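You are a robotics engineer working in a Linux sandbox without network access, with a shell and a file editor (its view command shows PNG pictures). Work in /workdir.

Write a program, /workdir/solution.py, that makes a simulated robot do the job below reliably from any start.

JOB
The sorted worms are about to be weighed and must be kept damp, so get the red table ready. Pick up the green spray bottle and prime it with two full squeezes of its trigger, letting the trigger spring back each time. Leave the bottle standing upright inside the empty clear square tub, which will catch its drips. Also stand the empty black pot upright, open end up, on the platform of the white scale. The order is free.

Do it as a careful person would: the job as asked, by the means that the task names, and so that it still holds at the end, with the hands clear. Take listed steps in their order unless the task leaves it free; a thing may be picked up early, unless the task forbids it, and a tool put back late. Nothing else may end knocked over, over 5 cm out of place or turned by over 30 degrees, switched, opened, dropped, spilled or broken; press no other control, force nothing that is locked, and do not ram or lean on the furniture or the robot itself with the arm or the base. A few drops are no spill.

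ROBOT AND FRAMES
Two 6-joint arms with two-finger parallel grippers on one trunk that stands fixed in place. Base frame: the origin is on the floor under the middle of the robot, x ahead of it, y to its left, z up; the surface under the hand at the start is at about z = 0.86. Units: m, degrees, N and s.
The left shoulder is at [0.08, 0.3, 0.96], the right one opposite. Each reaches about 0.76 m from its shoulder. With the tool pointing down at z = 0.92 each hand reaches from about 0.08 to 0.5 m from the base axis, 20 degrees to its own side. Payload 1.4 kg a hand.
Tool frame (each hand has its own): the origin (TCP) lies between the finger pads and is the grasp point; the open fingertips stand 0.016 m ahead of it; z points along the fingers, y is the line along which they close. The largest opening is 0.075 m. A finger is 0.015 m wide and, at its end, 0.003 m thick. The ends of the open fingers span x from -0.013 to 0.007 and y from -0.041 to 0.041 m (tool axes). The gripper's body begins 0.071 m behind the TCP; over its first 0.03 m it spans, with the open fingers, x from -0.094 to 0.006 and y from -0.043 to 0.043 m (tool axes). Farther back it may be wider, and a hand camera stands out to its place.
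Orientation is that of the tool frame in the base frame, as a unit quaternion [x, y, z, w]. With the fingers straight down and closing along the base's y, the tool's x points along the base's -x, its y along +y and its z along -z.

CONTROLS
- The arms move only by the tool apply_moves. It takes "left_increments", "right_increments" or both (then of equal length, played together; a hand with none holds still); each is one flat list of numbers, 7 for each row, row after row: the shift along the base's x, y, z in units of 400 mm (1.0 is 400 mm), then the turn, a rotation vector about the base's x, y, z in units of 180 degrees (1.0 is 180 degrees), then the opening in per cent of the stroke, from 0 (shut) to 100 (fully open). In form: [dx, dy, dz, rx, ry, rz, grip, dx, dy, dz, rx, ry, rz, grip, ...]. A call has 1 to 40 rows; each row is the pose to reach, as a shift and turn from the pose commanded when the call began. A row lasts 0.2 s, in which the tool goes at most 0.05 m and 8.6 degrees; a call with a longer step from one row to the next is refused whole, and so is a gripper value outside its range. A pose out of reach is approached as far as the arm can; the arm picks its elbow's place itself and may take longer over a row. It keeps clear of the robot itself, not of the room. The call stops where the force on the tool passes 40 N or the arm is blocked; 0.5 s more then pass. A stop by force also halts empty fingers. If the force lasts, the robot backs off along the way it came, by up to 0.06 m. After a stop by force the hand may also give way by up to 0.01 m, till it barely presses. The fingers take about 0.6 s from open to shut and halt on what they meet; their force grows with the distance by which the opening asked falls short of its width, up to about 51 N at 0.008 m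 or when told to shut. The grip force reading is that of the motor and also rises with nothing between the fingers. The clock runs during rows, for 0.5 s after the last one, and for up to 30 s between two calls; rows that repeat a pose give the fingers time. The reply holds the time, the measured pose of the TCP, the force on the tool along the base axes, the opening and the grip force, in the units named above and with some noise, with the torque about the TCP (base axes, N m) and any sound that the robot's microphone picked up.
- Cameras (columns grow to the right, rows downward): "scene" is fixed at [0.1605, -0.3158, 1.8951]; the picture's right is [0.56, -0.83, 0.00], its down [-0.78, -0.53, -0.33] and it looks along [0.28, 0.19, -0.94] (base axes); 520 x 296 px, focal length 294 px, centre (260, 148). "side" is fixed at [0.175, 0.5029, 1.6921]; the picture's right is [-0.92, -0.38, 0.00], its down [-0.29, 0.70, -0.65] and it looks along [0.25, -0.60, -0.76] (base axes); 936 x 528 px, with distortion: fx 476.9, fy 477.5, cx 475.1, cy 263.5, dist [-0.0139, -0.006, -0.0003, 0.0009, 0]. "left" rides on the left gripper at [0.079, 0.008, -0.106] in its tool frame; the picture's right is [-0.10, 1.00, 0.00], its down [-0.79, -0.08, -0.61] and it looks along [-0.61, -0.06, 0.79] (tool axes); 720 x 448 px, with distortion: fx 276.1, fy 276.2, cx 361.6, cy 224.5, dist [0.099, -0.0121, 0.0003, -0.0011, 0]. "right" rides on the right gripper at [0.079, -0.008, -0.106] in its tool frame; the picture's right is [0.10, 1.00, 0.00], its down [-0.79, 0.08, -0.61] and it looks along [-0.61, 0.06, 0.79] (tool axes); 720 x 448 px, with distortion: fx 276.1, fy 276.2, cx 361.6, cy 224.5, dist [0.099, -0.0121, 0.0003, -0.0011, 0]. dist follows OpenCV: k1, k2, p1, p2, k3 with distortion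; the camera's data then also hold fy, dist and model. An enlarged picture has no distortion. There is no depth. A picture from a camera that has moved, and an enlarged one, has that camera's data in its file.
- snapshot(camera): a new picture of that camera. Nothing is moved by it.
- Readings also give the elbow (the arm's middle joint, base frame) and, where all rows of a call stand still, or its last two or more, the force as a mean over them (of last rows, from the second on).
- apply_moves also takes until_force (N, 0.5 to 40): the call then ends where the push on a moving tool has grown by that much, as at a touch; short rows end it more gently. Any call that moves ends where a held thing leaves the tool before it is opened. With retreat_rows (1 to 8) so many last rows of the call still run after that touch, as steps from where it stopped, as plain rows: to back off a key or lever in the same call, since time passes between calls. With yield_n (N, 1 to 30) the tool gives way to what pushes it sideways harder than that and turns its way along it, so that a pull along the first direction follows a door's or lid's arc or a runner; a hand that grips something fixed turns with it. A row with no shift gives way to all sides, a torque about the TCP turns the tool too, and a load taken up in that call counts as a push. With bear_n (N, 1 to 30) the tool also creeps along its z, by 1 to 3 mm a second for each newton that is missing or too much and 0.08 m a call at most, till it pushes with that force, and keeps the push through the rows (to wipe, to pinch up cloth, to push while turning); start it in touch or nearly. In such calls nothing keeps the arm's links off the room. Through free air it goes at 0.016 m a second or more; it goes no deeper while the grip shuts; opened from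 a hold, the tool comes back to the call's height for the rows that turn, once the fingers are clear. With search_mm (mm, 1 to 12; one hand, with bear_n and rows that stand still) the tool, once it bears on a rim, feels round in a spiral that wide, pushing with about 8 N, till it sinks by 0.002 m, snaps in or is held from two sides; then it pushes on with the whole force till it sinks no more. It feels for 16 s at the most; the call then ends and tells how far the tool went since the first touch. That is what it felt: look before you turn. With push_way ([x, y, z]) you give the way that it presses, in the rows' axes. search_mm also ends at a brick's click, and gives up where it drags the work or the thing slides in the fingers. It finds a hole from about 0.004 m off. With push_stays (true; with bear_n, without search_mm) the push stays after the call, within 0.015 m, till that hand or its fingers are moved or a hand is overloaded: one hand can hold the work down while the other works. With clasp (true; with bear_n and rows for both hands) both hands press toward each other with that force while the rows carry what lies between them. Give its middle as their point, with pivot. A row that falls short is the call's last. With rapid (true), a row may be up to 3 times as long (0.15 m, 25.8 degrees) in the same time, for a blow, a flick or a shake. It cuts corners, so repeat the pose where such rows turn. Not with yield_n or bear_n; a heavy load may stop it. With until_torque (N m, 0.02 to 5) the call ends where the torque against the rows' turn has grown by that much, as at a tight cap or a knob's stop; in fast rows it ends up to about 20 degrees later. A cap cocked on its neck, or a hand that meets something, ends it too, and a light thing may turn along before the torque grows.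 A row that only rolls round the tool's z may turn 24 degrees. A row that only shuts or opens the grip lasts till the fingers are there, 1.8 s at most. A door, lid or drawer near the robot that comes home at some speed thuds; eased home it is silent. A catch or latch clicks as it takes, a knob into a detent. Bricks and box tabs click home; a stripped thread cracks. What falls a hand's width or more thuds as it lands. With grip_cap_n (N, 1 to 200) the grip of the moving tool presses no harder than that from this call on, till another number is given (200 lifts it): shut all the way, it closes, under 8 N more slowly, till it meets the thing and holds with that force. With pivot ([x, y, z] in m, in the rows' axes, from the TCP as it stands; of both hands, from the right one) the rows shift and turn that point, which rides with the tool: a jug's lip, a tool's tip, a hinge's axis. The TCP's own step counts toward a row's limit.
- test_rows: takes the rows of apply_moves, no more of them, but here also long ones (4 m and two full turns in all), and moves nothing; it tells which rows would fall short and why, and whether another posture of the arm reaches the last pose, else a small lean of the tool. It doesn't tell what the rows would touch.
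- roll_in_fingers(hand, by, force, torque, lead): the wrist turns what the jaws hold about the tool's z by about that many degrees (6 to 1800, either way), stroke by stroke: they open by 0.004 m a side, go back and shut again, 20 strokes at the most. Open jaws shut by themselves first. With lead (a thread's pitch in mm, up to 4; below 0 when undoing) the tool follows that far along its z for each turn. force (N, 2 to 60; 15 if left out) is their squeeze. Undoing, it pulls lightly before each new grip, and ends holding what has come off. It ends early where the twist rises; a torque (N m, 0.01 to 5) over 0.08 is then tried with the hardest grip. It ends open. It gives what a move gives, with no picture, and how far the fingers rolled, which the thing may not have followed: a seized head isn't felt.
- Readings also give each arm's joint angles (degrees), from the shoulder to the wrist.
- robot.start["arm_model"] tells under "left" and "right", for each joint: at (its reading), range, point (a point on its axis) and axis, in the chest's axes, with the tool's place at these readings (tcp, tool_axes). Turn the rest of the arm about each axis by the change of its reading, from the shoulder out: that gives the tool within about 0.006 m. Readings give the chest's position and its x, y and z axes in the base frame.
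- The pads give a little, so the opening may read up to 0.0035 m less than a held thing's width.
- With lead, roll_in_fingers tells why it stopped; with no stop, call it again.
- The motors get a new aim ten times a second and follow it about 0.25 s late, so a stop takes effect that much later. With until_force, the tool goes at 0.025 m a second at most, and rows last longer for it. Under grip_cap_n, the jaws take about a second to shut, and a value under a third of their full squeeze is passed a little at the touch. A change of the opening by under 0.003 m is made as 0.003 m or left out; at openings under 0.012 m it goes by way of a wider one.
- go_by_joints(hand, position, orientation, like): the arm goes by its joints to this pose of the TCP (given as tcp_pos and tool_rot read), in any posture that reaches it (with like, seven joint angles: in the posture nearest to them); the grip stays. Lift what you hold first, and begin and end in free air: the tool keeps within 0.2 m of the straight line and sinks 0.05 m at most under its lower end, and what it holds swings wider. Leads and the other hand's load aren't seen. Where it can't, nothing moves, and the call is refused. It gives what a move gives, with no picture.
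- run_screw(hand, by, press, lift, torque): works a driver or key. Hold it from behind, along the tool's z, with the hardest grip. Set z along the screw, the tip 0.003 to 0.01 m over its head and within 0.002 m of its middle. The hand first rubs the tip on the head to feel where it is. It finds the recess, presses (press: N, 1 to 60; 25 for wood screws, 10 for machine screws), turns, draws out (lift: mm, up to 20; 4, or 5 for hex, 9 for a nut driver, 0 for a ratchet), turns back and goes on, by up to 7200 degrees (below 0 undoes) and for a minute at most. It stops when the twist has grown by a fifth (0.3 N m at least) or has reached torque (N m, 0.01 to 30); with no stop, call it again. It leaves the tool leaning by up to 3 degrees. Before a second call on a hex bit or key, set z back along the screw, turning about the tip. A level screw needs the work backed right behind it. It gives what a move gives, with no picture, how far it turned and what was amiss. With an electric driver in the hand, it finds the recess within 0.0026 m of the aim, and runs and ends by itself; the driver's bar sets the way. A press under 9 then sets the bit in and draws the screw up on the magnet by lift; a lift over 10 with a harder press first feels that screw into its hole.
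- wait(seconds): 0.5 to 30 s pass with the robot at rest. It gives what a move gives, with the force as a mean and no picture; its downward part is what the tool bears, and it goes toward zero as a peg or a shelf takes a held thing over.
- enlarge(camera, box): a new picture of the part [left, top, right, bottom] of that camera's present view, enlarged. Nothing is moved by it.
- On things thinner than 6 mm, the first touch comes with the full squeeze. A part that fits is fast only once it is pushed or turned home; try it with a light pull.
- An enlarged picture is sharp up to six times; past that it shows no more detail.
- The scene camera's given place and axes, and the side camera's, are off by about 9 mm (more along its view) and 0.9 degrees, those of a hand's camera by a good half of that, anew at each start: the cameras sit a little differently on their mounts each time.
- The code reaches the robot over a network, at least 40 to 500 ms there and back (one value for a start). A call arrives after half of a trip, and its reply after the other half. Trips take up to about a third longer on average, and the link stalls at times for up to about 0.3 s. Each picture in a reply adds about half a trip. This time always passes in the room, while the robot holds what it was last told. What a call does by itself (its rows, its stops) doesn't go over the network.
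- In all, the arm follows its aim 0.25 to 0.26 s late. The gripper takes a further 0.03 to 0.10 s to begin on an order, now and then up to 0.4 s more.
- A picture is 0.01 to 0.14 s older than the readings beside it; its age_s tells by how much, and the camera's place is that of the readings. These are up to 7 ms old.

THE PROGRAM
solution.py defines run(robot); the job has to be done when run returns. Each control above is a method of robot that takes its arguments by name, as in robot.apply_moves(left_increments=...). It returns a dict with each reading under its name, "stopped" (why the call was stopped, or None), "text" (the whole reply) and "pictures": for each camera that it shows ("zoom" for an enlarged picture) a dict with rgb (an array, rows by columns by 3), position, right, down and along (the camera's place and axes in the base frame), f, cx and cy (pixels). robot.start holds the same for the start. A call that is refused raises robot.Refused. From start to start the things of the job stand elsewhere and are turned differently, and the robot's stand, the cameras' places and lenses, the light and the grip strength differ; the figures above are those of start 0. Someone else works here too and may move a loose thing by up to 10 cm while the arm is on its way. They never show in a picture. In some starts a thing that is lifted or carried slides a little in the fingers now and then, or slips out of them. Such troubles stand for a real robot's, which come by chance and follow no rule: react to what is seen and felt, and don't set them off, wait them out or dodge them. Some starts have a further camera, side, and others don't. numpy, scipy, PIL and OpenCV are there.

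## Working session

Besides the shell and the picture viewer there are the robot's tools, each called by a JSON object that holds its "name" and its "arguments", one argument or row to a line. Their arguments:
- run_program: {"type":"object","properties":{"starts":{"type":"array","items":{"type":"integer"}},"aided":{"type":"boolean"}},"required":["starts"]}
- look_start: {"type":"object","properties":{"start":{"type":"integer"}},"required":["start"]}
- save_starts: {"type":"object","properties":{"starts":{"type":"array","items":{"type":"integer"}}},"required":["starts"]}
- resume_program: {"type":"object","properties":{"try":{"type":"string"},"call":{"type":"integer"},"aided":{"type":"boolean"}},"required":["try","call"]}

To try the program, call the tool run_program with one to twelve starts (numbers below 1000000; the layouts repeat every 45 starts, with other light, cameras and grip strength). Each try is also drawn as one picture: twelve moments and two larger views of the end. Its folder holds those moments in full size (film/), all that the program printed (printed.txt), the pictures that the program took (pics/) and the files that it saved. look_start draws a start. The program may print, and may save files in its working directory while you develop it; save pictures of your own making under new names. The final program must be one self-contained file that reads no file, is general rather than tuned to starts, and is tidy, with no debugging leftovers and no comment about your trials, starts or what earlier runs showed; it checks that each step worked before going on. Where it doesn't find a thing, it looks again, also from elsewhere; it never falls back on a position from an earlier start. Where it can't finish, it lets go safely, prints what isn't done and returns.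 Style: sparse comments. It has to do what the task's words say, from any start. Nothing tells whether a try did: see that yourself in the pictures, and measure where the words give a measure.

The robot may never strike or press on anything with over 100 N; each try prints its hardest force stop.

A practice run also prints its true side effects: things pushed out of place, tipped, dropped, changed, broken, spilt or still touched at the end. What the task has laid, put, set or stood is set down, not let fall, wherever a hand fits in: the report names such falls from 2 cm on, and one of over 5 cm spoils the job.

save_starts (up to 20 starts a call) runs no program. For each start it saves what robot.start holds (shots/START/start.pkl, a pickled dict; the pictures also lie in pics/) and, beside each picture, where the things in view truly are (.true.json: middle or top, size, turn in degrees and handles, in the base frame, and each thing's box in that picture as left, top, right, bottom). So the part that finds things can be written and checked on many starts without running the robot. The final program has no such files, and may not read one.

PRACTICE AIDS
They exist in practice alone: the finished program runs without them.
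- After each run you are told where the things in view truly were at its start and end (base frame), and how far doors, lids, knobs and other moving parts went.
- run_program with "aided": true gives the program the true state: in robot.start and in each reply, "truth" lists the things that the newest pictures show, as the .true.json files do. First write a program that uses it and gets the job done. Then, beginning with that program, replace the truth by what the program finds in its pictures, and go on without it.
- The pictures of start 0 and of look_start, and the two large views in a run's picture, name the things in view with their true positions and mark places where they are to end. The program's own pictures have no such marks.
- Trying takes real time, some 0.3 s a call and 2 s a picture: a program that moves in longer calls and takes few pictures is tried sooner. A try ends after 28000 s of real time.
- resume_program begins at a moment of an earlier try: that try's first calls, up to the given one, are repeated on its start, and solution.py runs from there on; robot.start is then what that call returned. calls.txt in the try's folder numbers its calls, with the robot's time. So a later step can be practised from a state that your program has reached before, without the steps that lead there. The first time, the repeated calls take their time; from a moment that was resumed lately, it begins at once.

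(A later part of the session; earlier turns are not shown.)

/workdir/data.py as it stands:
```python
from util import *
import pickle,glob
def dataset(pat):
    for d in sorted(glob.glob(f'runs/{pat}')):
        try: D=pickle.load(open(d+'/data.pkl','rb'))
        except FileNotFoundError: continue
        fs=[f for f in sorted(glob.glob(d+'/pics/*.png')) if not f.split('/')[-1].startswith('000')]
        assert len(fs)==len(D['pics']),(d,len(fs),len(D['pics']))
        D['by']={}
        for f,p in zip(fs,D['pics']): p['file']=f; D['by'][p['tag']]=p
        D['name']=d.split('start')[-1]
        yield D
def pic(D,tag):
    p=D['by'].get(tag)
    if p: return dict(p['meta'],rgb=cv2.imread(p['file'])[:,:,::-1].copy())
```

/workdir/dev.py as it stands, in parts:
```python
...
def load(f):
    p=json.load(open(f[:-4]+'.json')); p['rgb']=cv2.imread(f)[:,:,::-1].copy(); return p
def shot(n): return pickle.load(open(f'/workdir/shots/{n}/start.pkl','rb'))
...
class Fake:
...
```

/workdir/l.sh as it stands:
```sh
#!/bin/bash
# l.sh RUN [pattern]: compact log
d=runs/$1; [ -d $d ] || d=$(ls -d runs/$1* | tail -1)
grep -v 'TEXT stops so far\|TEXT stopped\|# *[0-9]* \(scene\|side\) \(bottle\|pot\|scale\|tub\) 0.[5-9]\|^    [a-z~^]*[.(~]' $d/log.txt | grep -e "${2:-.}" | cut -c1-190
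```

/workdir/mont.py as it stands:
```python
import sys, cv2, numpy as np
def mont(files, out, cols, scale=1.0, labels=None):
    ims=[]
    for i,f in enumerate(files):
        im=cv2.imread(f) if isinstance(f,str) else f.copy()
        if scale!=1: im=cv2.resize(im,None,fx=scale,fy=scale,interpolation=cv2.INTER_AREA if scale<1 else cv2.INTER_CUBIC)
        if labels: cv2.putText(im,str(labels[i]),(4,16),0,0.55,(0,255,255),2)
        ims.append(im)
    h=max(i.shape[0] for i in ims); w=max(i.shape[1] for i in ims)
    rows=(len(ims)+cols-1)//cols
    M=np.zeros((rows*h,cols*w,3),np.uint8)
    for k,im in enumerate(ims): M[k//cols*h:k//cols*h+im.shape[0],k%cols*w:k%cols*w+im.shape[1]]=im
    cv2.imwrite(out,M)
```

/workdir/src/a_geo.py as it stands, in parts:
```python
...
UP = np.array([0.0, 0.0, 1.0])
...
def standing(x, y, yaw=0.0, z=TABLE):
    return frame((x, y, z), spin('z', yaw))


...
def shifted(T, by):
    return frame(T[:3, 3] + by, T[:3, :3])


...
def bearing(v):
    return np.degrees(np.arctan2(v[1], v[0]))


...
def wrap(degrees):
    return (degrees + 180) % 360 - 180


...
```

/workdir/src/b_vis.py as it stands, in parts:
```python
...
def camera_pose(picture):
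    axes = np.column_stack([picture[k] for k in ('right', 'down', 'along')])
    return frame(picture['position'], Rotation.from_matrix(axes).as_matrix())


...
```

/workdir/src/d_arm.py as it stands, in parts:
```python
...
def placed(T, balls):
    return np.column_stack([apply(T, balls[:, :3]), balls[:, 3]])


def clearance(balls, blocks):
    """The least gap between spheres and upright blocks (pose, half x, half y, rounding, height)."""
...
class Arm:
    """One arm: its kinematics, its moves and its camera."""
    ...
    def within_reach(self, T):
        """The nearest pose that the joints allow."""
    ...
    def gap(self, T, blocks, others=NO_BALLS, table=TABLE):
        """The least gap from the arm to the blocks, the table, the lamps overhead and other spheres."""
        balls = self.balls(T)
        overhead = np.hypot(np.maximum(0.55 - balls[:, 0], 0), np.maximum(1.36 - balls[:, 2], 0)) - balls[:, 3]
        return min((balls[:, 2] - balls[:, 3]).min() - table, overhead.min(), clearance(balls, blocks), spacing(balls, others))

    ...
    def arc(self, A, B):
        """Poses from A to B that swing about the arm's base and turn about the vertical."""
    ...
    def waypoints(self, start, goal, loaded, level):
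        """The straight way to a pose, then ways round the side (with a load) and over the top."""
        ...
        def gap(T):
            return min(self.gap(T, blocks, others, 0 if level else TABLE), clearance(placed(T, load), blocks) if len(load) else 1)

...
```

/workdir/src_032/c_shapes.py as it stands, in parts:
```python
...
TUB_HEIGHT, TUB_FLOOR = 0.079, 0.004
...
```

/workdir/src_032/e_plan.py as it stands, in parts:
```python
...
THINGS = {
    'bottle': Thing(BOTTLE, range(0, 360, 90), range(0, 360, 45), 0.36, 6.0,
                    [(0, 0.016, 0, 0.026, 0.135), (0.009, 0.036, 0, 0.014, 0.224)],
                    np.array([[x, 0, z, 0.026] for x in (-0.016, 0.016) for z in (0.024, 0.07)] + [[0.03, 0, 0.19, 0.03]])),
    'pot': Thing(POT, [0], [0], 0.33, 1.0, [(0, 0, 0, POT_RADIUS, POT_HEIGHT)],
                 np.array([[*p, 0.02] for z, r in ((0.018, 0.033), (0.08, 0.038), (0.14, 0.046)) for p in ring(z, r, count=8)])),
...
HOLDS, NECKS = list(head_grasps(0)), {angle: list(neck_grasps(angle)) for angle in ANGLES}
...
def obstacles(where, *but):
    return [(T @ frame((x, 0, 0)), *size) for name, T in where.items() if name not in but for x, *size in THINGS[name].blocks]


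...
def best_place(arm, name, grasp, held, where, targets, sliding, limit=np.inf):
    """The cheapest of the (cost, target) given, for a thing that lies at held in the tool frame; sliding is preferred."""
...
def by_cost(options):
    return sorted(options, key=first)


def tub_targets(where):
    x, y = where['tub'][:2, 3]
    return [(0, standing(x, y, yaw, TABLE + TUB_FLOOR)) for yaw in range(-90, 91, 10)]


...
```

{"name": "run_program", "arguments": {
  "starts": [32,77,47,92,42,50,0,14,21,27,31,44],
  "aided": true
}}

```text
start 32: the program ran to its end; ended at 230 s after 162 calls; force stops 0; side effects: none; picture: runs/033_start32/film.png
truly, at the start (base frame, m): water mister middle [0.674, -0.184, 0.972], turned -170.0 degrees; water mister trigger middle [0.705, -0.178, 1.04], turned to -0.0 degrees (shut 0.0, open 20.0); weigh tub top [0.487, -0.412, 0.864], turned 104.0 degrees; black pot middle [0.452, 0.339, 0.936], turned -137.0 degrees; scale platform top [0.76, 0.011, 0.889], turned -83.0 degrees; clear weighing tub middle [0.487, -0.412, 0.899], turned 104.0 degrees; tare key middle [0.679, -0.081, 0.882], slid to -0.0 (shut 0.0, open 0.002); scale power key middle [0.658, 0.079, 0.882], slid to -0.0 (shut 0.0, open 0.002); scale middle [0.737, 0.008, 0.875], turned -83.0 degrees
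truly, at the end (base frame, m): water mister middle [0.498, -0.407, 0.976], turned -150.0 degrees; water mister trigger middle [0.525, -0.392, 1.044], turned to -0.0 degrees (shut 0.0, open 20.0); black pot middle [0.754, 0.0, 0.966], turned 165.0 degrees; scale platform top [0.76, 0.011, 0.889], turned -83.0 degrees
truly, parts that move: water mister trigger turns from 0 (shut) to 20 (open) degrees: -0 at the start, -0 to 20 on the way, -0 at the end; tare key slides from 0 (shut) to 2 (open) mm: -0 at the start, -0 to -0 on the way, -0 at the end; scale power key slides from 0 (shut) to 2 (open) mm: -0 at the start, -0 to -0 on the way, -0 at the end; small lamp turns from -30 (shut) to 30 (open) degrees: 0 at the start, 0 to 0 on the way, 0 at the end; small lamp knob turns from 0 (shut) to 90 (open) degrees: 90 at the start, 90 to 90 on the way, 90 at the end
The job is done.

start 77: the program ran to its end; ended at 224 s after 152 calls; force stops 0; side effects: none; picture: runs/033_start77/film.png
truly, at the start (base frame, m): water mister middle [0.674, -0.184, 0.972], turned -170.0 degrees; water mister trigger middle [0.705, -0.178, 1.04], turned to -0.0 degrees (shut 0.0, open 20.0); weigh tub top [0.487, -0.412, 0.864], turned 104.0 degrees; black pot middle [0.454, 0.34, 0.936], turned -135.0 degrees; scale platform top [0.76, 0.011, 0.889], turned -83.0 degrees; clear weighing tub middle [0.487, -0.412, 0.899], turned 104.0 degrees; tare key middle [0.679, -0.081, 0.882], slid to -0.0 (shut 0.0, open 0.002); scale power key middle [0.658, 0.079, 0.882], slid to -0.0 (shut 0.0, open 0.002); scale middle [0.737, 0.008, 0.875], turned -83.0 degrees
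truly, at the end (base frame, m): water mister middle [0.506, -0.406, 0.976], turned -150.0 degrees; water mister trigger middle [0.532, -0.391, 1.044], turned to -0.0 degrees (shut 0.0, open 20.0); weigh tub top [0.487, -0.412, 0.864], turned 104.0 degrees; black pot middle [0.756, 0.004, 0.966], turned 153.0 degrees
truly, parts that move: water mister trigger turns from 0 (shut) to 20 (open) degrees: -0 at the start, -0 to 20 on the way, -0 at the end; tare key slides from 0 (shut) to 2 (open) mm: -0 at the start, -0 to -0 on the way, -0 at the end; scale power key slides from 0 (shut) to 2 (open) mm: -0 at the start, -0 to -0 on the way, -0 at the end; small lamp turns from -30 (shut) to 30 (open) degrees: 0 at the start, 0 to 0 on the way, 0 at the end; small lamp knob turns from 0 (shut) to 90 (open) degrees: 90 at the start, 90 to 90 on the way, 90 at the end
The job is done.

start 47: the program ran to its end; ended at 789 s after 633 calls; force stops 0; side effects: none; picture: runs/033_start47/film.png
truly, at the start (base frame, m): water mister middle [0.821, -0.161, 0.972], turned -67.0 degrees; water mister trigger middle [0.809, -0.133, 1.04], turned to -0.0 degrees (shut 0.0, open 20.0); weigh tub top [0.522, -0.243, 0.864], turned 109.0 degrees; black pot middle [0.439, 0.328, 0.936], turned -95.0 degrees; scale platform top [0.587, 0.07, 0.889], turned 22.0 degrees; scale middle [0.596, 0.047, 0.875], turned 22.0 degrees; clear weighing tub middle [0.522, -0.243, 0.899], turned 109.0 degrees; scale power key middle [0.547, -0.047, 0.882], slid to -0.0 (shut 0.0, open 0.002); tare key middle [0.697, 0.015, 0.882], slid to -0.0 (shut 0.0, open 0.002)
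truly, at the end (base frame, m): water mister middle [0.703, -0.139, 0.972], turned -137.0 degrees; water mister trigger middle [0.726, -0.118, 1.04], turned to -0.0 degrees (shut 0.0, open 20.0); weigh tub top [0.522, -0.243, 0.864], turned 109.0 degrees; black pot middle [0.594, 0.068, 0.966], turned -124.0 degrees; scale platform top [0.587, 0.07, 0.889], turned 22.0 degrees
truly, parts that move: water mister trigger turns from 0 (shut) to 20 (open) degrees: -0 at the start, -0 to 20 on the way, -0 at the end; scale power key slides from 0 (shut) to 2 (open) mm: -0 at the start, -0 to -0 on the way, -0 at the end; tare key slides from 0 (shut) to 2 (open) mm: -0 at the start, -0 to -0 on the way, -0 at the end; small lamp turns from -30 (shut) to 30 (open) degrees: 0 at the start, 0 to 0 on the way, 0 at the end
Not done: stand the bottle in the tub

start 92: the program ran to its end; ended at 345 s after 260 calls; force stops 0; side effects: none; picture: runs/033_start92/film.png
truly, at the start (base frame, m): water mister middle [0.821, -0.161, 0.972], turned -67.0 degrees; water mister trigger middle [0.809, -0.133, 1.04], turned to -0.0 degrees (shut 0.0, open 20.0); weigh tub top [0.522, -0.243, 0.864], turned 109.0 degrees; black pot middle [0.439, 0.328, 0.936], turned -95.0 degrees; scale platform top [0.587, 0.07, 0.889], turned 22.0 degrees; scale middle [0.596, 0.047, 0.875], turned 22.0 degrees; clear weighing tub middle [0.522, -0.243, 0.899], turned 109.0 degrees; scale power key middle [0.547, -0.047, 0.882], slid to -0.0 (shut 0.0, open 0.002); tare key middle [0.697, 0.015, 0.882], slid to -0.0 (shut 0.0, open 0.002)
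truly, at the end (base frame, m): water mister middle [0.531, -0.238, 0.976], turned -132.0 degrees; water mister trigger middle [0.552, -0.216, 1.044], turned to -0.0 degrees (shut 0.0, open 20.0); black pot middle [0.58, 0.068, 0.966], turned -131.0 degrees; scale platform top [0.587, 0.07, 0.889], turned 22.0 degrees
truly, parts that move: water mister trigger turns from 0 (shut) to 20 (open) degrees: -0 at the start, -0 to 20 on the way, -0 at the end; scale power key slides from 0 (shut) to 2 (open) mm: -0 at the start, -0 to -0 on the way, -0 at the end; tare key slides from 0 (shut) to 2 (open) mm: -0 at the start, -0 to -0 on the way, -0 at the end; small lamp turns from -30 (shut) to 30 (open) degrees: 0 at the start, 0 to 0 on the way, 0 at the end; small lamp knob turns from 0 (shut) to 90 (open) degrees: 90 at the start, 90 to 90 on the way, 90 at the end
The job is done.

start 42: the program ran to its end; ended at 299 s after 217 calls; force stops 0; side effects: none; picture: runs/033_start42/film.png
truly, at the start (base frame, m): water mister middle [0.668, -0.107, 0.972], turned -67.0 degrees; water mister trigger middle [0.656, -0.079, 1.04], turned to -0.0 degrees (shut 0.0, open 20.0); weigh tub top [0.5, -0.358, 0.864], turned -9.0 degrees; black pot middle [0.525, 0.303, 0.936], turned -59.0 degrees; scale platform top [0.765, 0.174, 0.889], turned -6.0 degrees; clear weighing tub middle [0.5, -0.358, 0.899], turned -9.0 degrees; scale power key middle [0.675, 0.091, 0.882], slid to -0.0 (shut 0.0, open 0.002)
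truly, at the end (base frame, m): water mister middle [0.508, -0.365, 0.976], turned -153.0 degrees; water mister trigger middle [0.535, -0.351, 1.044], turned to -0.0 degrees (shut 0.0, open 20.0); weigh tub top [0.501, -0.358, 0.864], turned -9.0 degrees; black pot middle [0.776, 0.17, 0.966], turned -94.0 degrees
truly, parts that move: water mister trigger turns from 0 (shut) to 20 (open) degrees: -0 at the start, -0 to 20 on the way, -0 at the end; scale power key slides from 0 (shut) to 2 (open) mm: -0 at the start, -0 to -0 on the way, -0 at the end; tare key slides from 0 (shut) to 2 (open) mm: -0 at the start, -0 to -0 on the way, -0 at the end; small lamp turns from -30 (shut) to 30 (open) degrees: 0 at the start, 0 to 0 on the way, 0 at the end; small lamp knob turns from 0 (shut) to 90 (open) degrees: 90 at the start, 90 to 90 on the way, 90 at the end
The job is done.

start 50: the program ran to its end; ended at 305 s after 198 calls; force stops 0; side effects: none; picture: runs/033_start50/film.png
truly, at the start (base frame, m): water mister middle [0.626, -0.136, 0.972], turned 75.0 degrees; water mister trigger middle [0.618, -0.166, 1.04], turned to -0.0 degrees (shut 0.0, open 20.0); weigh tub top [0.391, -0.211, 0.864], turned 142.0 degrees; black pot middle [0.425, 0.159, 0.936], turned 65.0 degrees; scale platform top [0.641, 0.07, 0.889], turned 150.0 degrees; clear weighing tub middle [0.391, -0.211, 0.899], turned 142.0 degrees; tare key middle [0.617, 0.191, 0.882], slid to -0.0 (shut 0.0, open 0.002); scale middle [0.653, 0.091, 0.875], turned 150.0 degrees; scale power key middle [0.757, 0.11, 0.882], slid to -0.0 (shut 0.0, open 0.002)
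truly, at the end (base frame, m): water mister middle [0.399, -0.204, 0.976], turned -129.0 degrees; water mister trigger middle [0.419, -0.18, 1.044], turned to -0.0 degrees (shut 0.0, open 20.0); weigh tub top [0.392, -0.211, 0.864], turned 142.0 degrees; black pot middle [0.644, 0.073, 0.966], turned 32.0 degrees; scale platform top [0.641, 0.07, 0.889], turned 150.0 degrees
truly, parts that move: water mister trigger turns from 0 (shut) to 20 (open) degrees: -0 at the start, -0 to 20 on the way, -0 at the end; tare key slides from 0 (shut) to 2 (open) mm: -0 at the start, -0 to -0 on the way, -0 at the end; scale power key slides from 0 (shut) to 2 (open) mm: -0 at the start, -0 to -0 on the way, -0 at the end; small lamp turns from -30 (shut) to 30 (open) degrees: 0 at the start, 0 to 0 on the way, 0 at the end; small lamp knob turns from 0 (shut) to 90 (open) degrees: 90 at the start, 90 to 90 on the way, 90 at the end
The job is done.

start 0: the program ran to its end; ended at 313 s after 198 calls; force stops 0; side effects: none; picture: runs/033_start0/film.png
truly, at the start (base frame, m): water mister middle [0.727, -0.163, 0.972], turned -95.0 degrees; water mister trigger middle [0.73, -0.132, 1.04], turned to -0.0 degrees (shut 0.0, open 20.0); weigh tub top [0.421, -0.44, 0.864], turned -55.0 degrees; black pot middle [0.512, 0.267, 0.936], turned -154.0 degrees; scale platform top [0.487, 0.019, 0.889], turned -61.0 degrees; clear weighing tub middle [0.421, -0.44, 0.899], turned -55.0 degrees; tare key middle [0.446, -0.097, 0.882], slid to -0.0 (shut 0.0, open 0.002); scale power key middle [0.367, 0.044, 0.882], slid to -0.0 (shut 0.0, open 0.002); scale middle [0.466, 0.007, 0.875], turned -61.0 degrees
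truly, at the end (base frame, m): water mister middle [0.435, -0.435, 0.976], turned -162.0 degrees; water mister trigger middle [0.464, -0.425, 1.044], turned to -0.0 degrees (shut 0.0, open 20.0); weigh tub top [0.422, -0.44, 0.864], turned -55.0 degrees; black pot middle [0.488, 0.019, 0.966], turned 180.0 degrees; clear weighing tub middle [0.422, -0.44, 0.899], turned -55.0 degrees
truly, parts that move: water mister trigger turns from 0 (shut) to 20 (open) degrees: -0 at the start, -0 to 20 on the way, -0 at the end; tare key slides from 0 (shut) to 2 (open) mm: -0 at the start, -0 to -0 on the way, -0 at the end; scale power key slides from 0 (shut) to 2 (open) mm: -0 at the start, -0 to -0 on the way, -0 at the end; small lamp turns from -30 (shut) to 30 (open) degrees: 0 at the start, 0 to 0 on the way, 0 at the end; small lamp knob turns from 0 (shut) to 90 (open) degrees: 90 at the start, 90 to 90 on the way, 90 at the end; big lamp turns from -30 (shut) to 30 (open) degrees: -0 at the start, -0 to -0 on the way, -0 at the end
The job is done.

start 14: the program ran to its end; ended at 242 s after 159 calls; force stops 0; side effects: none; picture: runs/033_start14/film.png
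truly, at the start (base frame, m): water mister middle [0.64, -0.11, 0.972], turned 169.0 degrees; water mister trigger middle [0.67, -0.115, 1.04], turned to -0.0 degrees (shut 0.0, open 20.0); weigh tub top [0.44, -0.305, 0.864], turned 71.0 degrees; black pot middle [0.341, 0.209, 0.936], turned 2.0 degrees; scale platform top [0.643, 0.096, 0.889], turned -22.0 degrees; clear weighing tub middle [0.44, -0.305, 0.899], turned 71.0 degrees; scale middle [0.634, 0.073, 0.875], turned -22.0 degrees; tare key middle [0.683, -0.021, 0.882], slid to -0.0 (shut 0.0, open 0.002)
truly, at the end (base frame, m): water mister middle [0.455, -0.294, 0.976], turned -128.0 degrees; water mister trigger middle [0.474, -0.27, 1.044], turned to -0.0 degrees (shut 0.0, open 20.0); weigh tub top [0.44, -0.304, 0.864], turned 71.0 degrees; black pot middle [0.653, 0.088, 0.966], turned -42.0 degrees
truly, parts that move: water mister trigger turns from 0 (shut) to 20 (open) degrees: -0 at the start, -0 to 20 on the way, -0 at the end; tare key slides from 0 (shut) to 2 (open) mm: -0 at the start, -0 to -0 on the way, -0 at the end; small lamp turns from -30 (shut) to 30 (open) degrees: 0 at the start, 0 to 0 on the way, 0 at the end; scale power key slides from 0 (shut) to 2 (open) mm: -0 at the start, -0 to -0 on the way, -0 at the end; small lamp knob turns from 0 (shut) to 90 (open) degrees: 90 at the start, 90 to 90 on the way, 90 at the end
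The job is done.

start 21: the program ran to its end; ended at 365 s after 244 calls; force stops 0; side effects: none; picture: runs/033_start21/film.png
truly, at the start (base frame, m): water mister middle [0.707, -0.218, 0.972], turned 166.0 degrees; water mister trigger middle [0.737, -0.226, 1.04], turned to -0.0 degrees (shut 0.0, open 20.0); weigh tub top [0.417, -0.291, 0.864], turned 114.0 degrees; black pot middle [0.487, 0.231, 0.936], turned -143.0 degrees; scale platform top [0.677, -0.027, 0.889], turned -11.0 degrees; clear weighing tub middle [0.417, -0.291, 0.899], turned 114.0 degrees
truly, at the end (base frame, m): water mister middle [0.427, -0.288, 0.976], turned -131.0 degrees; water mister trigger middle [0.447, -0.265, 1.044], turned to -0.0 degrees (shut 0.0, open 20.0); weigh tub top [0.417, -0.291, 0.864], turned 114.0 degrees; black pot middle [0.687, -0.026, 0.966], turned 179.0 degrees
truly, parts that move: water mister trigger turns from 0 (shut) to 20 (open) degrees: -0 at the start, -0 to 20 on the way, -0 at the end; scale power key slides from 0 (shut) to 2 (open) mm: -0 at the start, -0 to -0 on the way, -0 at the end; tare key slides from 0 (shut) to 2 (open) mm: -0 at the start, -0 to -0 on the way, -0 at the end; small lamp turns from -30 (shut) to 30 (open) degrees: 0 at the start, 0 to 0 on the way, 0 at the end
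The job is done.

start 27: the program ran to its end; ended at 269 s after 194 calls; force stops 0; side effects: none; picture: runs/033_start27/film.png
truly, at the start (base frame, m): water mister middle [0.713, -0.106, 0.972], turned 124.0 degrees; water mister trigger middle [0.73, -0.131, 1.04], turned to -0.0 degrees (shut 0.0, open 20.0); weigh tub top [0.459, -0.298, 0.864], turned 70.0 degrees; black pot middle [0.486, 0.284, 0.936], turned 98.0 degrees; scale platform top [0.453, 0.05, 0.889], turned 41.0 degrees; clear weighing tub middle [0.459, -0.298, 0.899], turned 70.0 degrees; scale power key middle [0.452, -0.073, 0.882], slid to -0.0 (shut 0.0, open 0.002); scale middle [0.469, 0.032, 0.875], turned 41.0 degrees; tare key middle [0.575, 0.034, 0.882], slid to -0.0 (shut 0.0, open 0.002)
truly, at the end (base frame, m): water mister middle [0.463, -0.305, 0.976], turned -140.0 degrees; water mister trigger middle [0.487, -0.286, 1.044], turned to -0.0 degrees (shut 0.0, open 20.0); weigh tub top [0.454, -0.3, 0.864], turned 72.0 degrees; black pot middle [0.453, 0.05, 0.966], turned 75.0 degrees
truly, parts that move: water mister trigger turns from 0 (shut) to 20 (open) degrees: -0 at the start, -0 to 20 on the way, -0 at the end; scale power key slides from 0 (shut) to 2 (open) mm: -0 at the start, -0 to -0 on the way, -0 at the end; tare key slides from 0 (shut) to 2 (open) mm: -0 at the start, -0 to -0 on the way, -0 at the end; small lamp turns from -30 (shut) to 30 (open) degrees: 0 at the start, 0 to 0 on the way, 0 at the end; small lamp knob turns from 0 (shut) to 90 (open) degrees: 90 at the start, 90 to 90 on the way, 90 at the end
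The job is done.

start 31: the program ran to its end; ended at 400 s after 283 calls; force stops 0; side effects: none; picture: runs/033_start31/film.png
truly, at the start (base frame, m): water mister middle [0.711, -0.038, 0.972], turned 161.0 degrees; water mister trigger middle [0.74, -0.047, 1.04], turned to -0.0 degrees (shut 0.0, open 20.0); weigh tub top [0.523, -0.24, 0.864], turned 1.0 degrees; black pot middle [0.617, 0.332, 0.936], turned 166.0 degrees; scale platform top [0.5, 0.068, 0.889], turned 89.0 degrees; clear weighing tub middle [0.523, -0.24, 0.899], turned 1.0 degrees; tare key middle [0.593, 0.148, 0.882], slid to -0.0 (shut 0.0, open 0.002); scale middle [0.523, 0.068, 0.875], turned 89.0 degrees; scale power key middle [0.591, -0.014, 0.882], slid to -0.0 (shut 0.0, open 0.002)
truly, at the end (base frame, m): water mister middle [0.535, -0.22, 0.976], turned -129.0 degrees; water mister trigger middle [0.555, -0.197, 1.044], turned to -0.0 degrees (shut 0.0, open 20.0); weigh tub top [0.524, -0.24, 0.864], turned 1.0 degrees; black pot middle [0.51, 0.062, 0.966], turned 155.0 degrees
truly, parts that move: water mister trigger turns from 0 (shut) to 20 (open) degrees: -0 at the start, -0 to 20 on the way, -0 at the end; tare key slides from 0 (shut) to 2 (open) mm: -0 at the start, -0 to -0 on the way, -0 at the end; scale power key slides from 0 (shut) to 2 (open) mm: -0 at the start, -0 to -0 on the way, -0 at the end; small lamp turns from -30 (shut) to 30 (open) degrees: 0 at the start, 0 to 0 on the way, 0 at the end; big lamp turns from -30 (shut) to 30 (open) degrees: -0 at the start, -0 to -0 on the way, -0 at the end
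The job is done.

start 44: the program ran to its end; ended at 470 s after 294 calls; force stops 0; side effects: none; picture: runs/033_start44/film.png
truly, at the start (base frame, m): water mister middle [0.671, -0.084, 0.972], turned 109.0 degrees; water mister trigger middle [0.681, -0.113, 1.04], turned to -0.0 degrees (shut 0.0, open 20.0); weigh tub top [0.481, -0.261, 0.864], turned 132.0 degrees; black pot middle [0.451, 0.362, 0.936], turned 146.0 degrees; scale platform top [0.772, 0.118, 0.889], turned 155.0 degrees; clear weighing tub middle [0.481, -0.261, 0.899], turned 132.0 degrees; tare key middle [0.737, 0.236, 0.882], slid to -0.0 (shut 0.0, open 0.002); scale middle [0.782, 0.139, 0.875], turned 155.0 degrees
truly, at the end (base frame, m): water mister middle [0.486, -0.251, 0.976], turned -129.0 degrees; water mister trigger middle [0.506, -0.227, 1.044], turned to -0.0 degrees (shut 0.0, open 20.0); weigh tub top [0.481, -0.261, 0.864], turned 132.0 degrees; black pot middle [0.78, 0.109, 0.966], turned 95.0 degrees
truly, parts that move: water mister trigger turns from 0 (shut) to 20 (open) degrees: -0 at the start, -0 to 20 on the way, -0 at the end; tare key slides from 0 (shut) to 2 (open) mm: -0 at the start, -0 to -0 on the way, -0 at the end; scale power key slides from 0 (shut) to 2 (open) mm: -0 at the start, -0 to -0 on the way, -0 at the end; small lamp turns from -30 (shut) to 30 (open) degrees: 0 at the start, 0 to 0 on the way, 0 at the end; big lamp turns from -30 (shut) to 30 (open) degrees: -0 at the start, -0 to -0 on the way, -0 at the end; small lamp knob turns from 0 (shut) to 90 (open) degrees: 90 at the start, 90 to 90 on the way, 90 at the end
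The job is done.
```

```bash
cd /workdir && cp -r src src_033; for s in 47 92 42 50 0 21 27 31 44; do echo == $s; ./l.sh 033_start$s 'Setback\|take' | cut -c1-110 ; done
```

```text
== 47
55s take bottle right z0.142 a-100 p-9
148s take bottle right z0.205 a0 p15
Setback: the right arm has no clear way
250s take bottle right z0.205 a0 p15
Setback: the right arm has no clear way
298s take bottle right z0.205 a0 p15
Setback: the right arm has no clear way
344s take bottle right z0.205 a0 p15
Setback: the right arm has no clear way
391s take bottle right z0.205 a0 p15
Setback: the right arm has no clear way
437s take bottle right z0.205 a0 p15
Setback: the right arm has no clear way
483s take bottle right z0.205 a0 p15
Setback: the right arm has no clear way
526s take bottle right z0.205 a0 p15
Setback: the right arm has no clear way
570s take bottle right z0.205 a0 p15
Setback: the right arm has no clear way
617s take bottle right z0.205 a0 p15
Setback: the right arm has no clear way
664s take bottle right z0.205 a0 p15
Setback: the right arm has no clear way
711s take pot left z0.148 a0 p45
Setback: the left camera does not see the pot where it was
732s take pot left z0.146 a0 p32
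== 92
56s take bottle right z0.142 a-90 p-9
134s take bottle right z0.205 a0 p15
Setback: the right arm has no clear way
231s take bottle right z0.205 a0 p6
288s take pot left z0.146 a0 p32
== 42
52s take bottle right z0.143 a-100 p-0
117s take bottle right z0.205 a0 p15
224s take pot left z0.146 a0 p16
== 50
55s take bottle right z0.143 a80 p-0
122s take bottle right z0.205 a0 p15
241s take pot left z0.146 a0 p32
== 0
56s take bottle right z0.143 a-70 p-0
128s take bottle right z0.205 a0 p15
253s take pot left z0.148 a0 p45
== 21
46s take bottle right z0.205 a0 p15
Setback: stopped in row 8 (right hand): the held thing left the tool; the commanded pose is now the measured o
100s take bottle right z0.205 a0 p15
222s take pot right z0.144 a0 p22
Setback: stopped in row 9 (right hand): the held thing left the tool; the commanded pose is now the measured o
295s take pot left z0.146 a0 p16
== 27
50s take bottle right z0.143 a70 p-0
109s take bottle right z0.205 a0 p15
214s take pot left z0.148 a0 p45
== 31
52s take bottle left z0.205 a0 p-5
112s take bottle right z0.205 a0 p15
Setback: the right arm has no clear way
221s take bottle right z0.205 a0 p6
283s take pot left z0.148 a0 p45
Setback: the left hand does not get to its place on the pot
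343s take pot left z0.146 a0 p32
== 44
56s take bottle left z0.143 a0 p-0
Setback: the left hand does not get to its place on the bottle
129s take bottle right z0.143 a70 p-0
204s take bottle right z0.205 a0 p15
Setback: the right arm has no clear way
330s take bottle right z0.205 a0 p15
401s take pot left z0.146 a0 p16
```

```bash
cd /workdir && for s in 47 92 31 44; do echo == $s; grep -v 'TEXT stops' runs/033_start$s/log.txt | grep -m1 -B12 -A3 'no clear way' | grep -v '# *[0-9]* \(scene\|side\) ' | cut -c1-190; done
```

```text
== 47
  TEXT heard: click
196s squeezed 0.0467 True
199s let go [ 2.1  2.6 -2.6]
    truth water [0.674, -0.104, 1.012] -124.0 6 [0.895, 1.129]
   #51 track bottle 0.58 (0.680,-0.092,0.905 y58 t10) d[11.  17.8  3.7]
210s load 0.0237 [-1.1  0.1  1.2] [ 5.3 -3.3 -0.4]
210s align scene bottle 0.5744 [18.   4.6  0. ]
210s observe {bottle:(0.677,-0.106,0.903 y58 t7) pot:(0.444,0.328,0.860 y-7 t0) scale:(0.598,0.047,0.862 y23 t0) tub:(0.524,-0.243,0.860 y19 t0)} {tub:2}
Setback: the right arm has no clear way
226s lower -6 [ 2.6 -0.2  1. ] [ 0.1 -1.5 -0.2] [2.7 0.4 1.6]
227s lower -14 [ 1.8 -0.1  0.7] [ 0.3 -2.  -0. ] [6.2 0.5 4.8]
230s let go [0.1 0.3 0.3]
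== 92
  TEXT heard: click
179s squeezed 0.0475 True
182s let go [ 2.5  2.6 -2.3]
    truth water [0.668, -0.103, 1.005] -123.0 2 [0.891, 1.119]
   #52 track bottle 0.55 (0.662,-0.101,0.895 y59 t5) d[1.5 4.  0.6]
192s load 0.0238 [0.2 0.1 0.3] [ 1.1 -0.4 -0. ]
192s align scene bottle 0.6131 [8.8 7.2 0. ]
192s observe {bottle:(0.662,-0.116,0.894 y59 t1) pot:(0.436,0.325,0.860 y10 t0) scale:(0.594,0.043,0.861 y22 t0) tub:(0.520,-0.250,0.860 y18 t0)} {tub:2}
Setback: the right arm has no clear way
206s lower -6 [-0.2 -1.  -0.4] [-0.2 -0.6 -0.3] [ 4.9 -0.1  2.5]
208s lower -14 [-1.6 -0.9 -0.8] [ 0.  -1.1 -0.4] [ 6.9 -0.3  4.1]
209s lower -22 [-1.6 -0.3 -1. ] [ 0.3 -1.6 -0.1] [ 5.  -0.8  5.3]
== 31
167s squeezed 0.0483 True
170s let go [ 1.7  1.4 -1.7]
    truth water [0.695, -0.112, 1.003] -130.0 1 [0.889, 1.116]
   #49 track bottle 0.50 (0.695,-0.106,0.892 y50 t4) d[3.3 2.  1. ]
180s load 0.0237 [0.6 0.2 0.8] [ 0.4 -0.9  0.2]
180s align scene bottle 0.641 [-1.   8.3  0. ]
180s align side bottle 0.5786 [12.9 -0.9  0. ]
180s observe {bottle:(0.695,-0.120,0.892 y50 t1) pot:(0.623,0.327,0.860 y-8 t0) scale:(0.529,0.064,0.861 y89 t0) tub:(0.527,-0.244,0.860 y1 t0)} {tub:2}
Setback: the right arm has no clear way
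194s lower -6 [ 1.9 -0.1 -0. ] [ 0.3 -1.7  0.3] [-3.5  0.3  1. ]
196s lower -14 [ 1.   0.2 -0.1] [ 0.5 -1.9  0.5] [6.7 0.  6.5]
197s lower -22 [ 0.8  1.3 -0.9] [ 1.  -2.8  0.9] [6.  1.1 6.9]
== 44
273s squeezed 0.0488 True
276s let go [-0.5  0.6 -0.8]
    truth water [0.639, -0.108, 1.005] -121.0 4 [0.891, 1.119]
   #67 track bottle 0.50 (0.637,-0.094,0.909 y59 t8) d[0.9 2.1 0.2]
286s load 0.0237 [-0.7  0.1  0. ] [ 0.8 -0.3 -0.2]
286s align scene bottle 0.5986 [2.8 0.9 0. ]
286s align side bottle 0.6197 [12.4  4.   0. ]
286s observe {bottle:(0.636,-0.118,0.893 y59 t1) pot:(0.458,0.357,0.860 y1 t0) scale:(0.790,0.136,0.862 y155 t0) tub:(0.488,-0.267,0.861 y42 t0)} {tub:2}
Setback: the right arm has no clear way
301s lower -6 [ 2.5 -0.5 -1.4] [ 0.1 -2.   0.1] [ 6.7 -0.5  5.1]
303s lower -14 [ 2.1  0.2 -2.5] [ 0.3 -2.6  0.2] [ 2.8 -0.5  3.8]
304s lower -22 [ 0.5  0.2 -3.1] [ 0.5 -3.3  0.4] [-3.2 -2.5  4.5]
```

```bash
cd /workdir && export OMP_NUM_THREADS=1 OPENBLAS_NUM_THREADS=1 && cat > q1.py <<'E'
from dev import *
for run,t,W in (('033_start92',192.5,dict(bottle=standing(.662,-.116,59,.894),pot=standing(.436,.325),scale=standing(.594,.043,22),tub=standing(.520,-.25,18))),
  ('033_start44',286.5,dict(bottle=standing(.636,-.118,59,.893),pot=standing(.458,.357),scale=standing(.790,.136,155),tub=standing(.488,-.267,42)))):
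  M=pickle.load(open(f'runs/{run}/moves.pkl','rb'))
  m=[m for m in M if m['t']<=t and m['hand']=='right'][-1]
  R=Arm(Fake(2),'right'); held=inv(m['pose'])@W['bottle']; g=HOLDS[0]
  B=obstacles(W,'bottle'); load=placed(held,THINGS['bottle'].balls)
  T=best_place(R,'bottle',g,held,W,by_cost((c+0.003*abs(wrap(bearing(T[:,0])-59)),T) for c,T in tub_targets(W)),False)[1]
  goal=shifted(T,(TUB_HEIGHT+.025)*UP)@inv(held); st=m['goal']
  print(st[:3,3],goal[:3,3],bearing(T[:,0]))
  for k,marks in enumerate(R.waypoints(st,goal,1,False)):
    path=[st]+[R.within_reach(T) for A,Bb in zip(marks,marks[1:]) for T in R.arc(A,Bb)]
    if k in(0,19,22,25,28): print(k,np.round([R.gap(T,B)*1000 for T in path]).astype(int),'\n  ',np.round([clearance(placed(T,load),B)*1000 for T in path]).astype(int))
E
python3 q1.py
```

```text
[ 0.6612 -0.117   1.1016] [ 0.5205 -0.252   1.1714] 50.0
0 [82 77 69 62 55 53 54 59 68 80] 
   [ 43  23   4 -14 -12  -4   4  11  19  27]
19 [82 82 68 50 33 15 15 18 25 36 49 64 80 80] 
   [43 43 33 26 27 34 28 27 27 27 27 27 27 27]
22 [ 82  82  65  45  25   5 -14  -9   0  11  24  38  53  59  73  80] 
   [43 43 31 24 28 40 58 57 57 57 57 57 57 57 42 27]
25 [ 82  82  66  48  29  11  -7 -21 -20  -8   5  17  20  26  36  51  68  80] 
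   [43 43 31 24 26 36 51 68 87 87 87 87 87 87 87 67 47 27]
28 [82 82 66 47 28 10 -3 -4  7 -2 -3  0  4 10 16 23 36 51 68 80] 
   [ 43  43  27  17  20  33  51  70  89 108 127 127 127 127 127 107  87  67  47  27]
[ 0.632  -0.1155  1.1164] [ 0.4855 -0.2648  1.1911] 50.0
0 [68 61 54 49 47 49 54 63 74 83 88] 
   [ 70  49  28   6 -12 -10  -3   5  12  20  27]
19 [68 68 50 31 12 -6 -5  1 11 23 37 52 68 77 88 88] 
   [70 70 66 63 64 68 52 38 29 27 27 27 27 27 27 27]
22 [ 68  68  48  27   6 -15 -29 -16  -2  13  29  34  43  55  68  78  88] 
   [70 70 63 58 59 66 76 65 59 57 57 57 57 57 57 42 27]
25 [ 68  68  49  30  11  -4 -10  -4  -3  -2   2   9  18  29  41  54  63  74  88] 
   [70 70 60 51 48 52 61 74 89 87 87 87 87 87 87 87 67 47 27]
28 [68 68 49 30 14  5  7 16  5  8 22 26 30 34 39 44 50 54 63 74 88] 
   [ 70  70  56  44  39  43  54  69  88 108 127 127 127 127 127 127 107  87  67  47  27]
```

```bash
cd /workdir && python3 - <<'E'
import json,glob,numpy as np,collections
D=collections.defaultdict(dict)
for f in glob.glob('shots/*/pics/000_*.true.json'):
    n=int(f.split('/')[1])
    for t in json.load(open(f))['things']:
        D[t['name']][n]=t
for k,v in D.items():
    c=np.array([t.get('centre') or t.get('top') for t in v.values()])
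    t=next(iter(v.values()))
    print(k,len(v),'min',c.min(0),'max',c.max(0),'size',t.get('size'),t.get('foot_top_z'))
E
```

```text
water mister 53 min [ 0.563 -0.284  0.972] max [0.828 0.139 0.972] size [0.099, 0.052, 0.225] [0.86, 1.085]
water mister trigger 53 min [ 0.561 -0.262  1.04 ] max [0.856 0.144 1.04 ] size None None
weigh tub 53 min [ 0.374 -0.47   0.864] max [ 0.581 -0.141  0.864] size [0.154, 0.154] None
black pot 53 min [0.341 0.142 0.936] max [0.663 0.546 0.936] size [0.132, 0.129, 0.153] [0.86, 1.013]
scale platform 53 min [ 0.428 -0.129  0.889] max [0.778 0.366 0.889] size [0.2, 0.136] None
clear weighing tub 53 min [ 0.374 -0.47   0.899] max [ 0.581 -0.141  0.899] size [0.184, 0.184, 0.078] [0.86, 0.938]
scale power key 37 min [ 0.365 -0.205  0.882] max [0.757 0.443 0.882] size None None
scale 40 min [ 0.447 -0.127  0.875] max [0.79  0.389 0.875] size [0.21, 0.193, 0.03] [0.86, 0.89]
tare key 35 min [ 0.344 -0.222  0.882] max [0.874 0.471 0.882] size None None
bait cup 1 min [0.93  0.3   0.897] max [0.93  0.3   0.897] size [0.114, 0.111, 0.075] [0.86, 0.935]
sponge 1 min [0.9   0.14  0.876] max [0.9   0.14  0.876] size None None
bait cup lid 1 min [0.93  0.3   0.933] max [0.93  0.3   0.933] size [0.122, 0.121, 0.009] [0.929, 0.938]
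small lamp plug 1 min [0.85  0.546 1.017] max [0.85  0.546 1.017] size [0.03, 0.049, 0.047] [0.993, 1.042]
```

```bash
cd /workdir && python3 - <<'E'
import cv2,numpy as np,json,glob
from dev import *
# the layouts with the nearest tub tend to have the nearest table edge
ims=[]
for n in (0,14):
    a=cv2.imread(f'shots/{n}/pics/000_scene.png'); b=cv2.imread(f'shots/{n}/pics/000_side.png')
    a=cv2.resize(a,(a.shape[1]*b.shape[0]//a.shape[0],b.shape[0]))
    im=np.hstack([a,b]); ims.append(cv2.resize(im,(1800,508)))
cv2.imwrite('view/m.jpg',np.vstack(ims))
E
```

```text
(no output)
```

View /workdir/view/m.jpg

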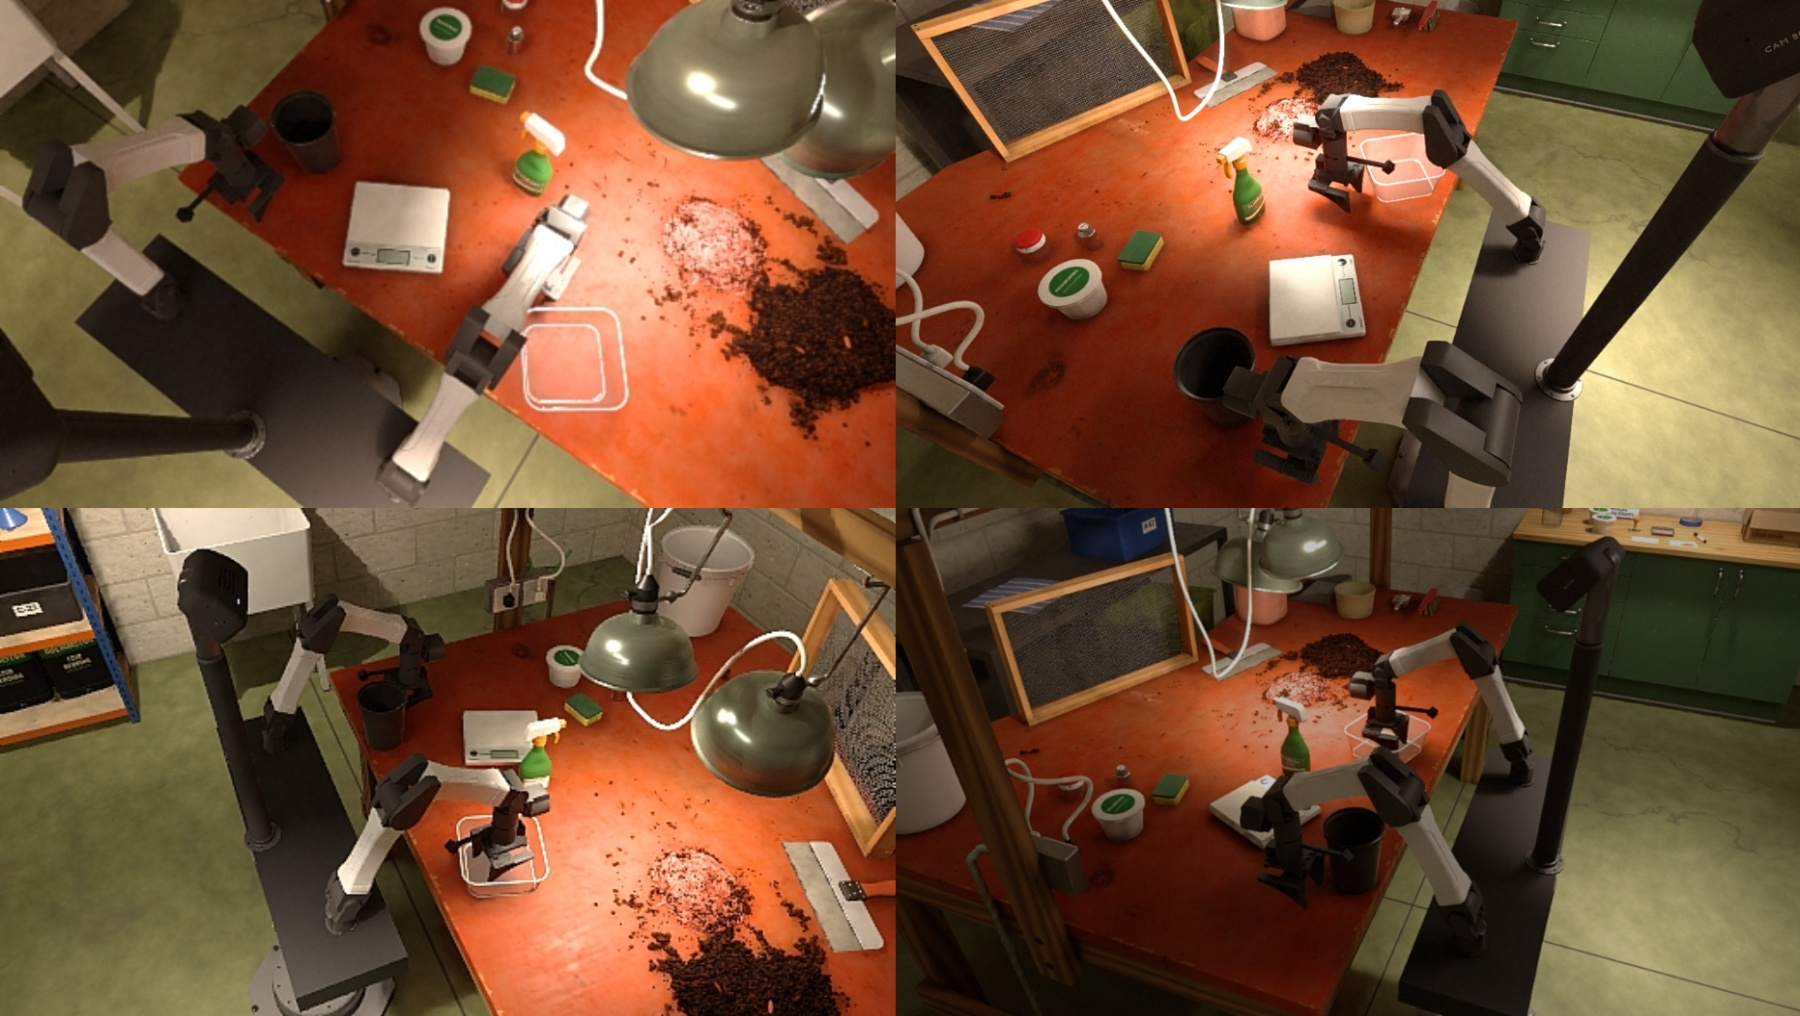

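```bash
cd /workdir && python3 - <<'E'
from dev import *
s=shot(14)['pictures']
a,b=s['scene']['rgb'].shape,s['side']['rgb'].shape
wa=a[1]*b[0]//a[0]; k=(wa+b[1])/1800; ky=b[0]/508
def ray(c,u,v):
    p=s[c]; T=camera_pose(p); d=T[:3,:3]@[(u-p['cx'])/p['f'],(v-p['cy'])/p['f'],1]; return T[:3,3],d/norm(d)
o1,d1=ray('scene',637*k*a[0]/b[0],(664-508)*ky*a[0]/b[0]); o2,d2=ray('side',1301*k-wa,(549-508)*ky)
t=np.linalg.lstsq(np.c_[d1,-d2],o2-o1,rcond=None)[0]; print(o1+t[0]*d1,o2+t[1]*d2,'radius',59*k*a[0]/b[0]/s['scene']['f']*t[0])
o,d=ray('scene',390*k*a[0]/b[0],(775-508)*ky*a[0]/b[0]); print('edge',o+d*(.86-o[2])/d[2])
E
```

```text
[ 0.6412 -0.2804  1.397 ] [ 0.6661 -0.2771  1.4223] radius 0.11325067218991856
edge [0.2583 0.109  0.86  ]
```

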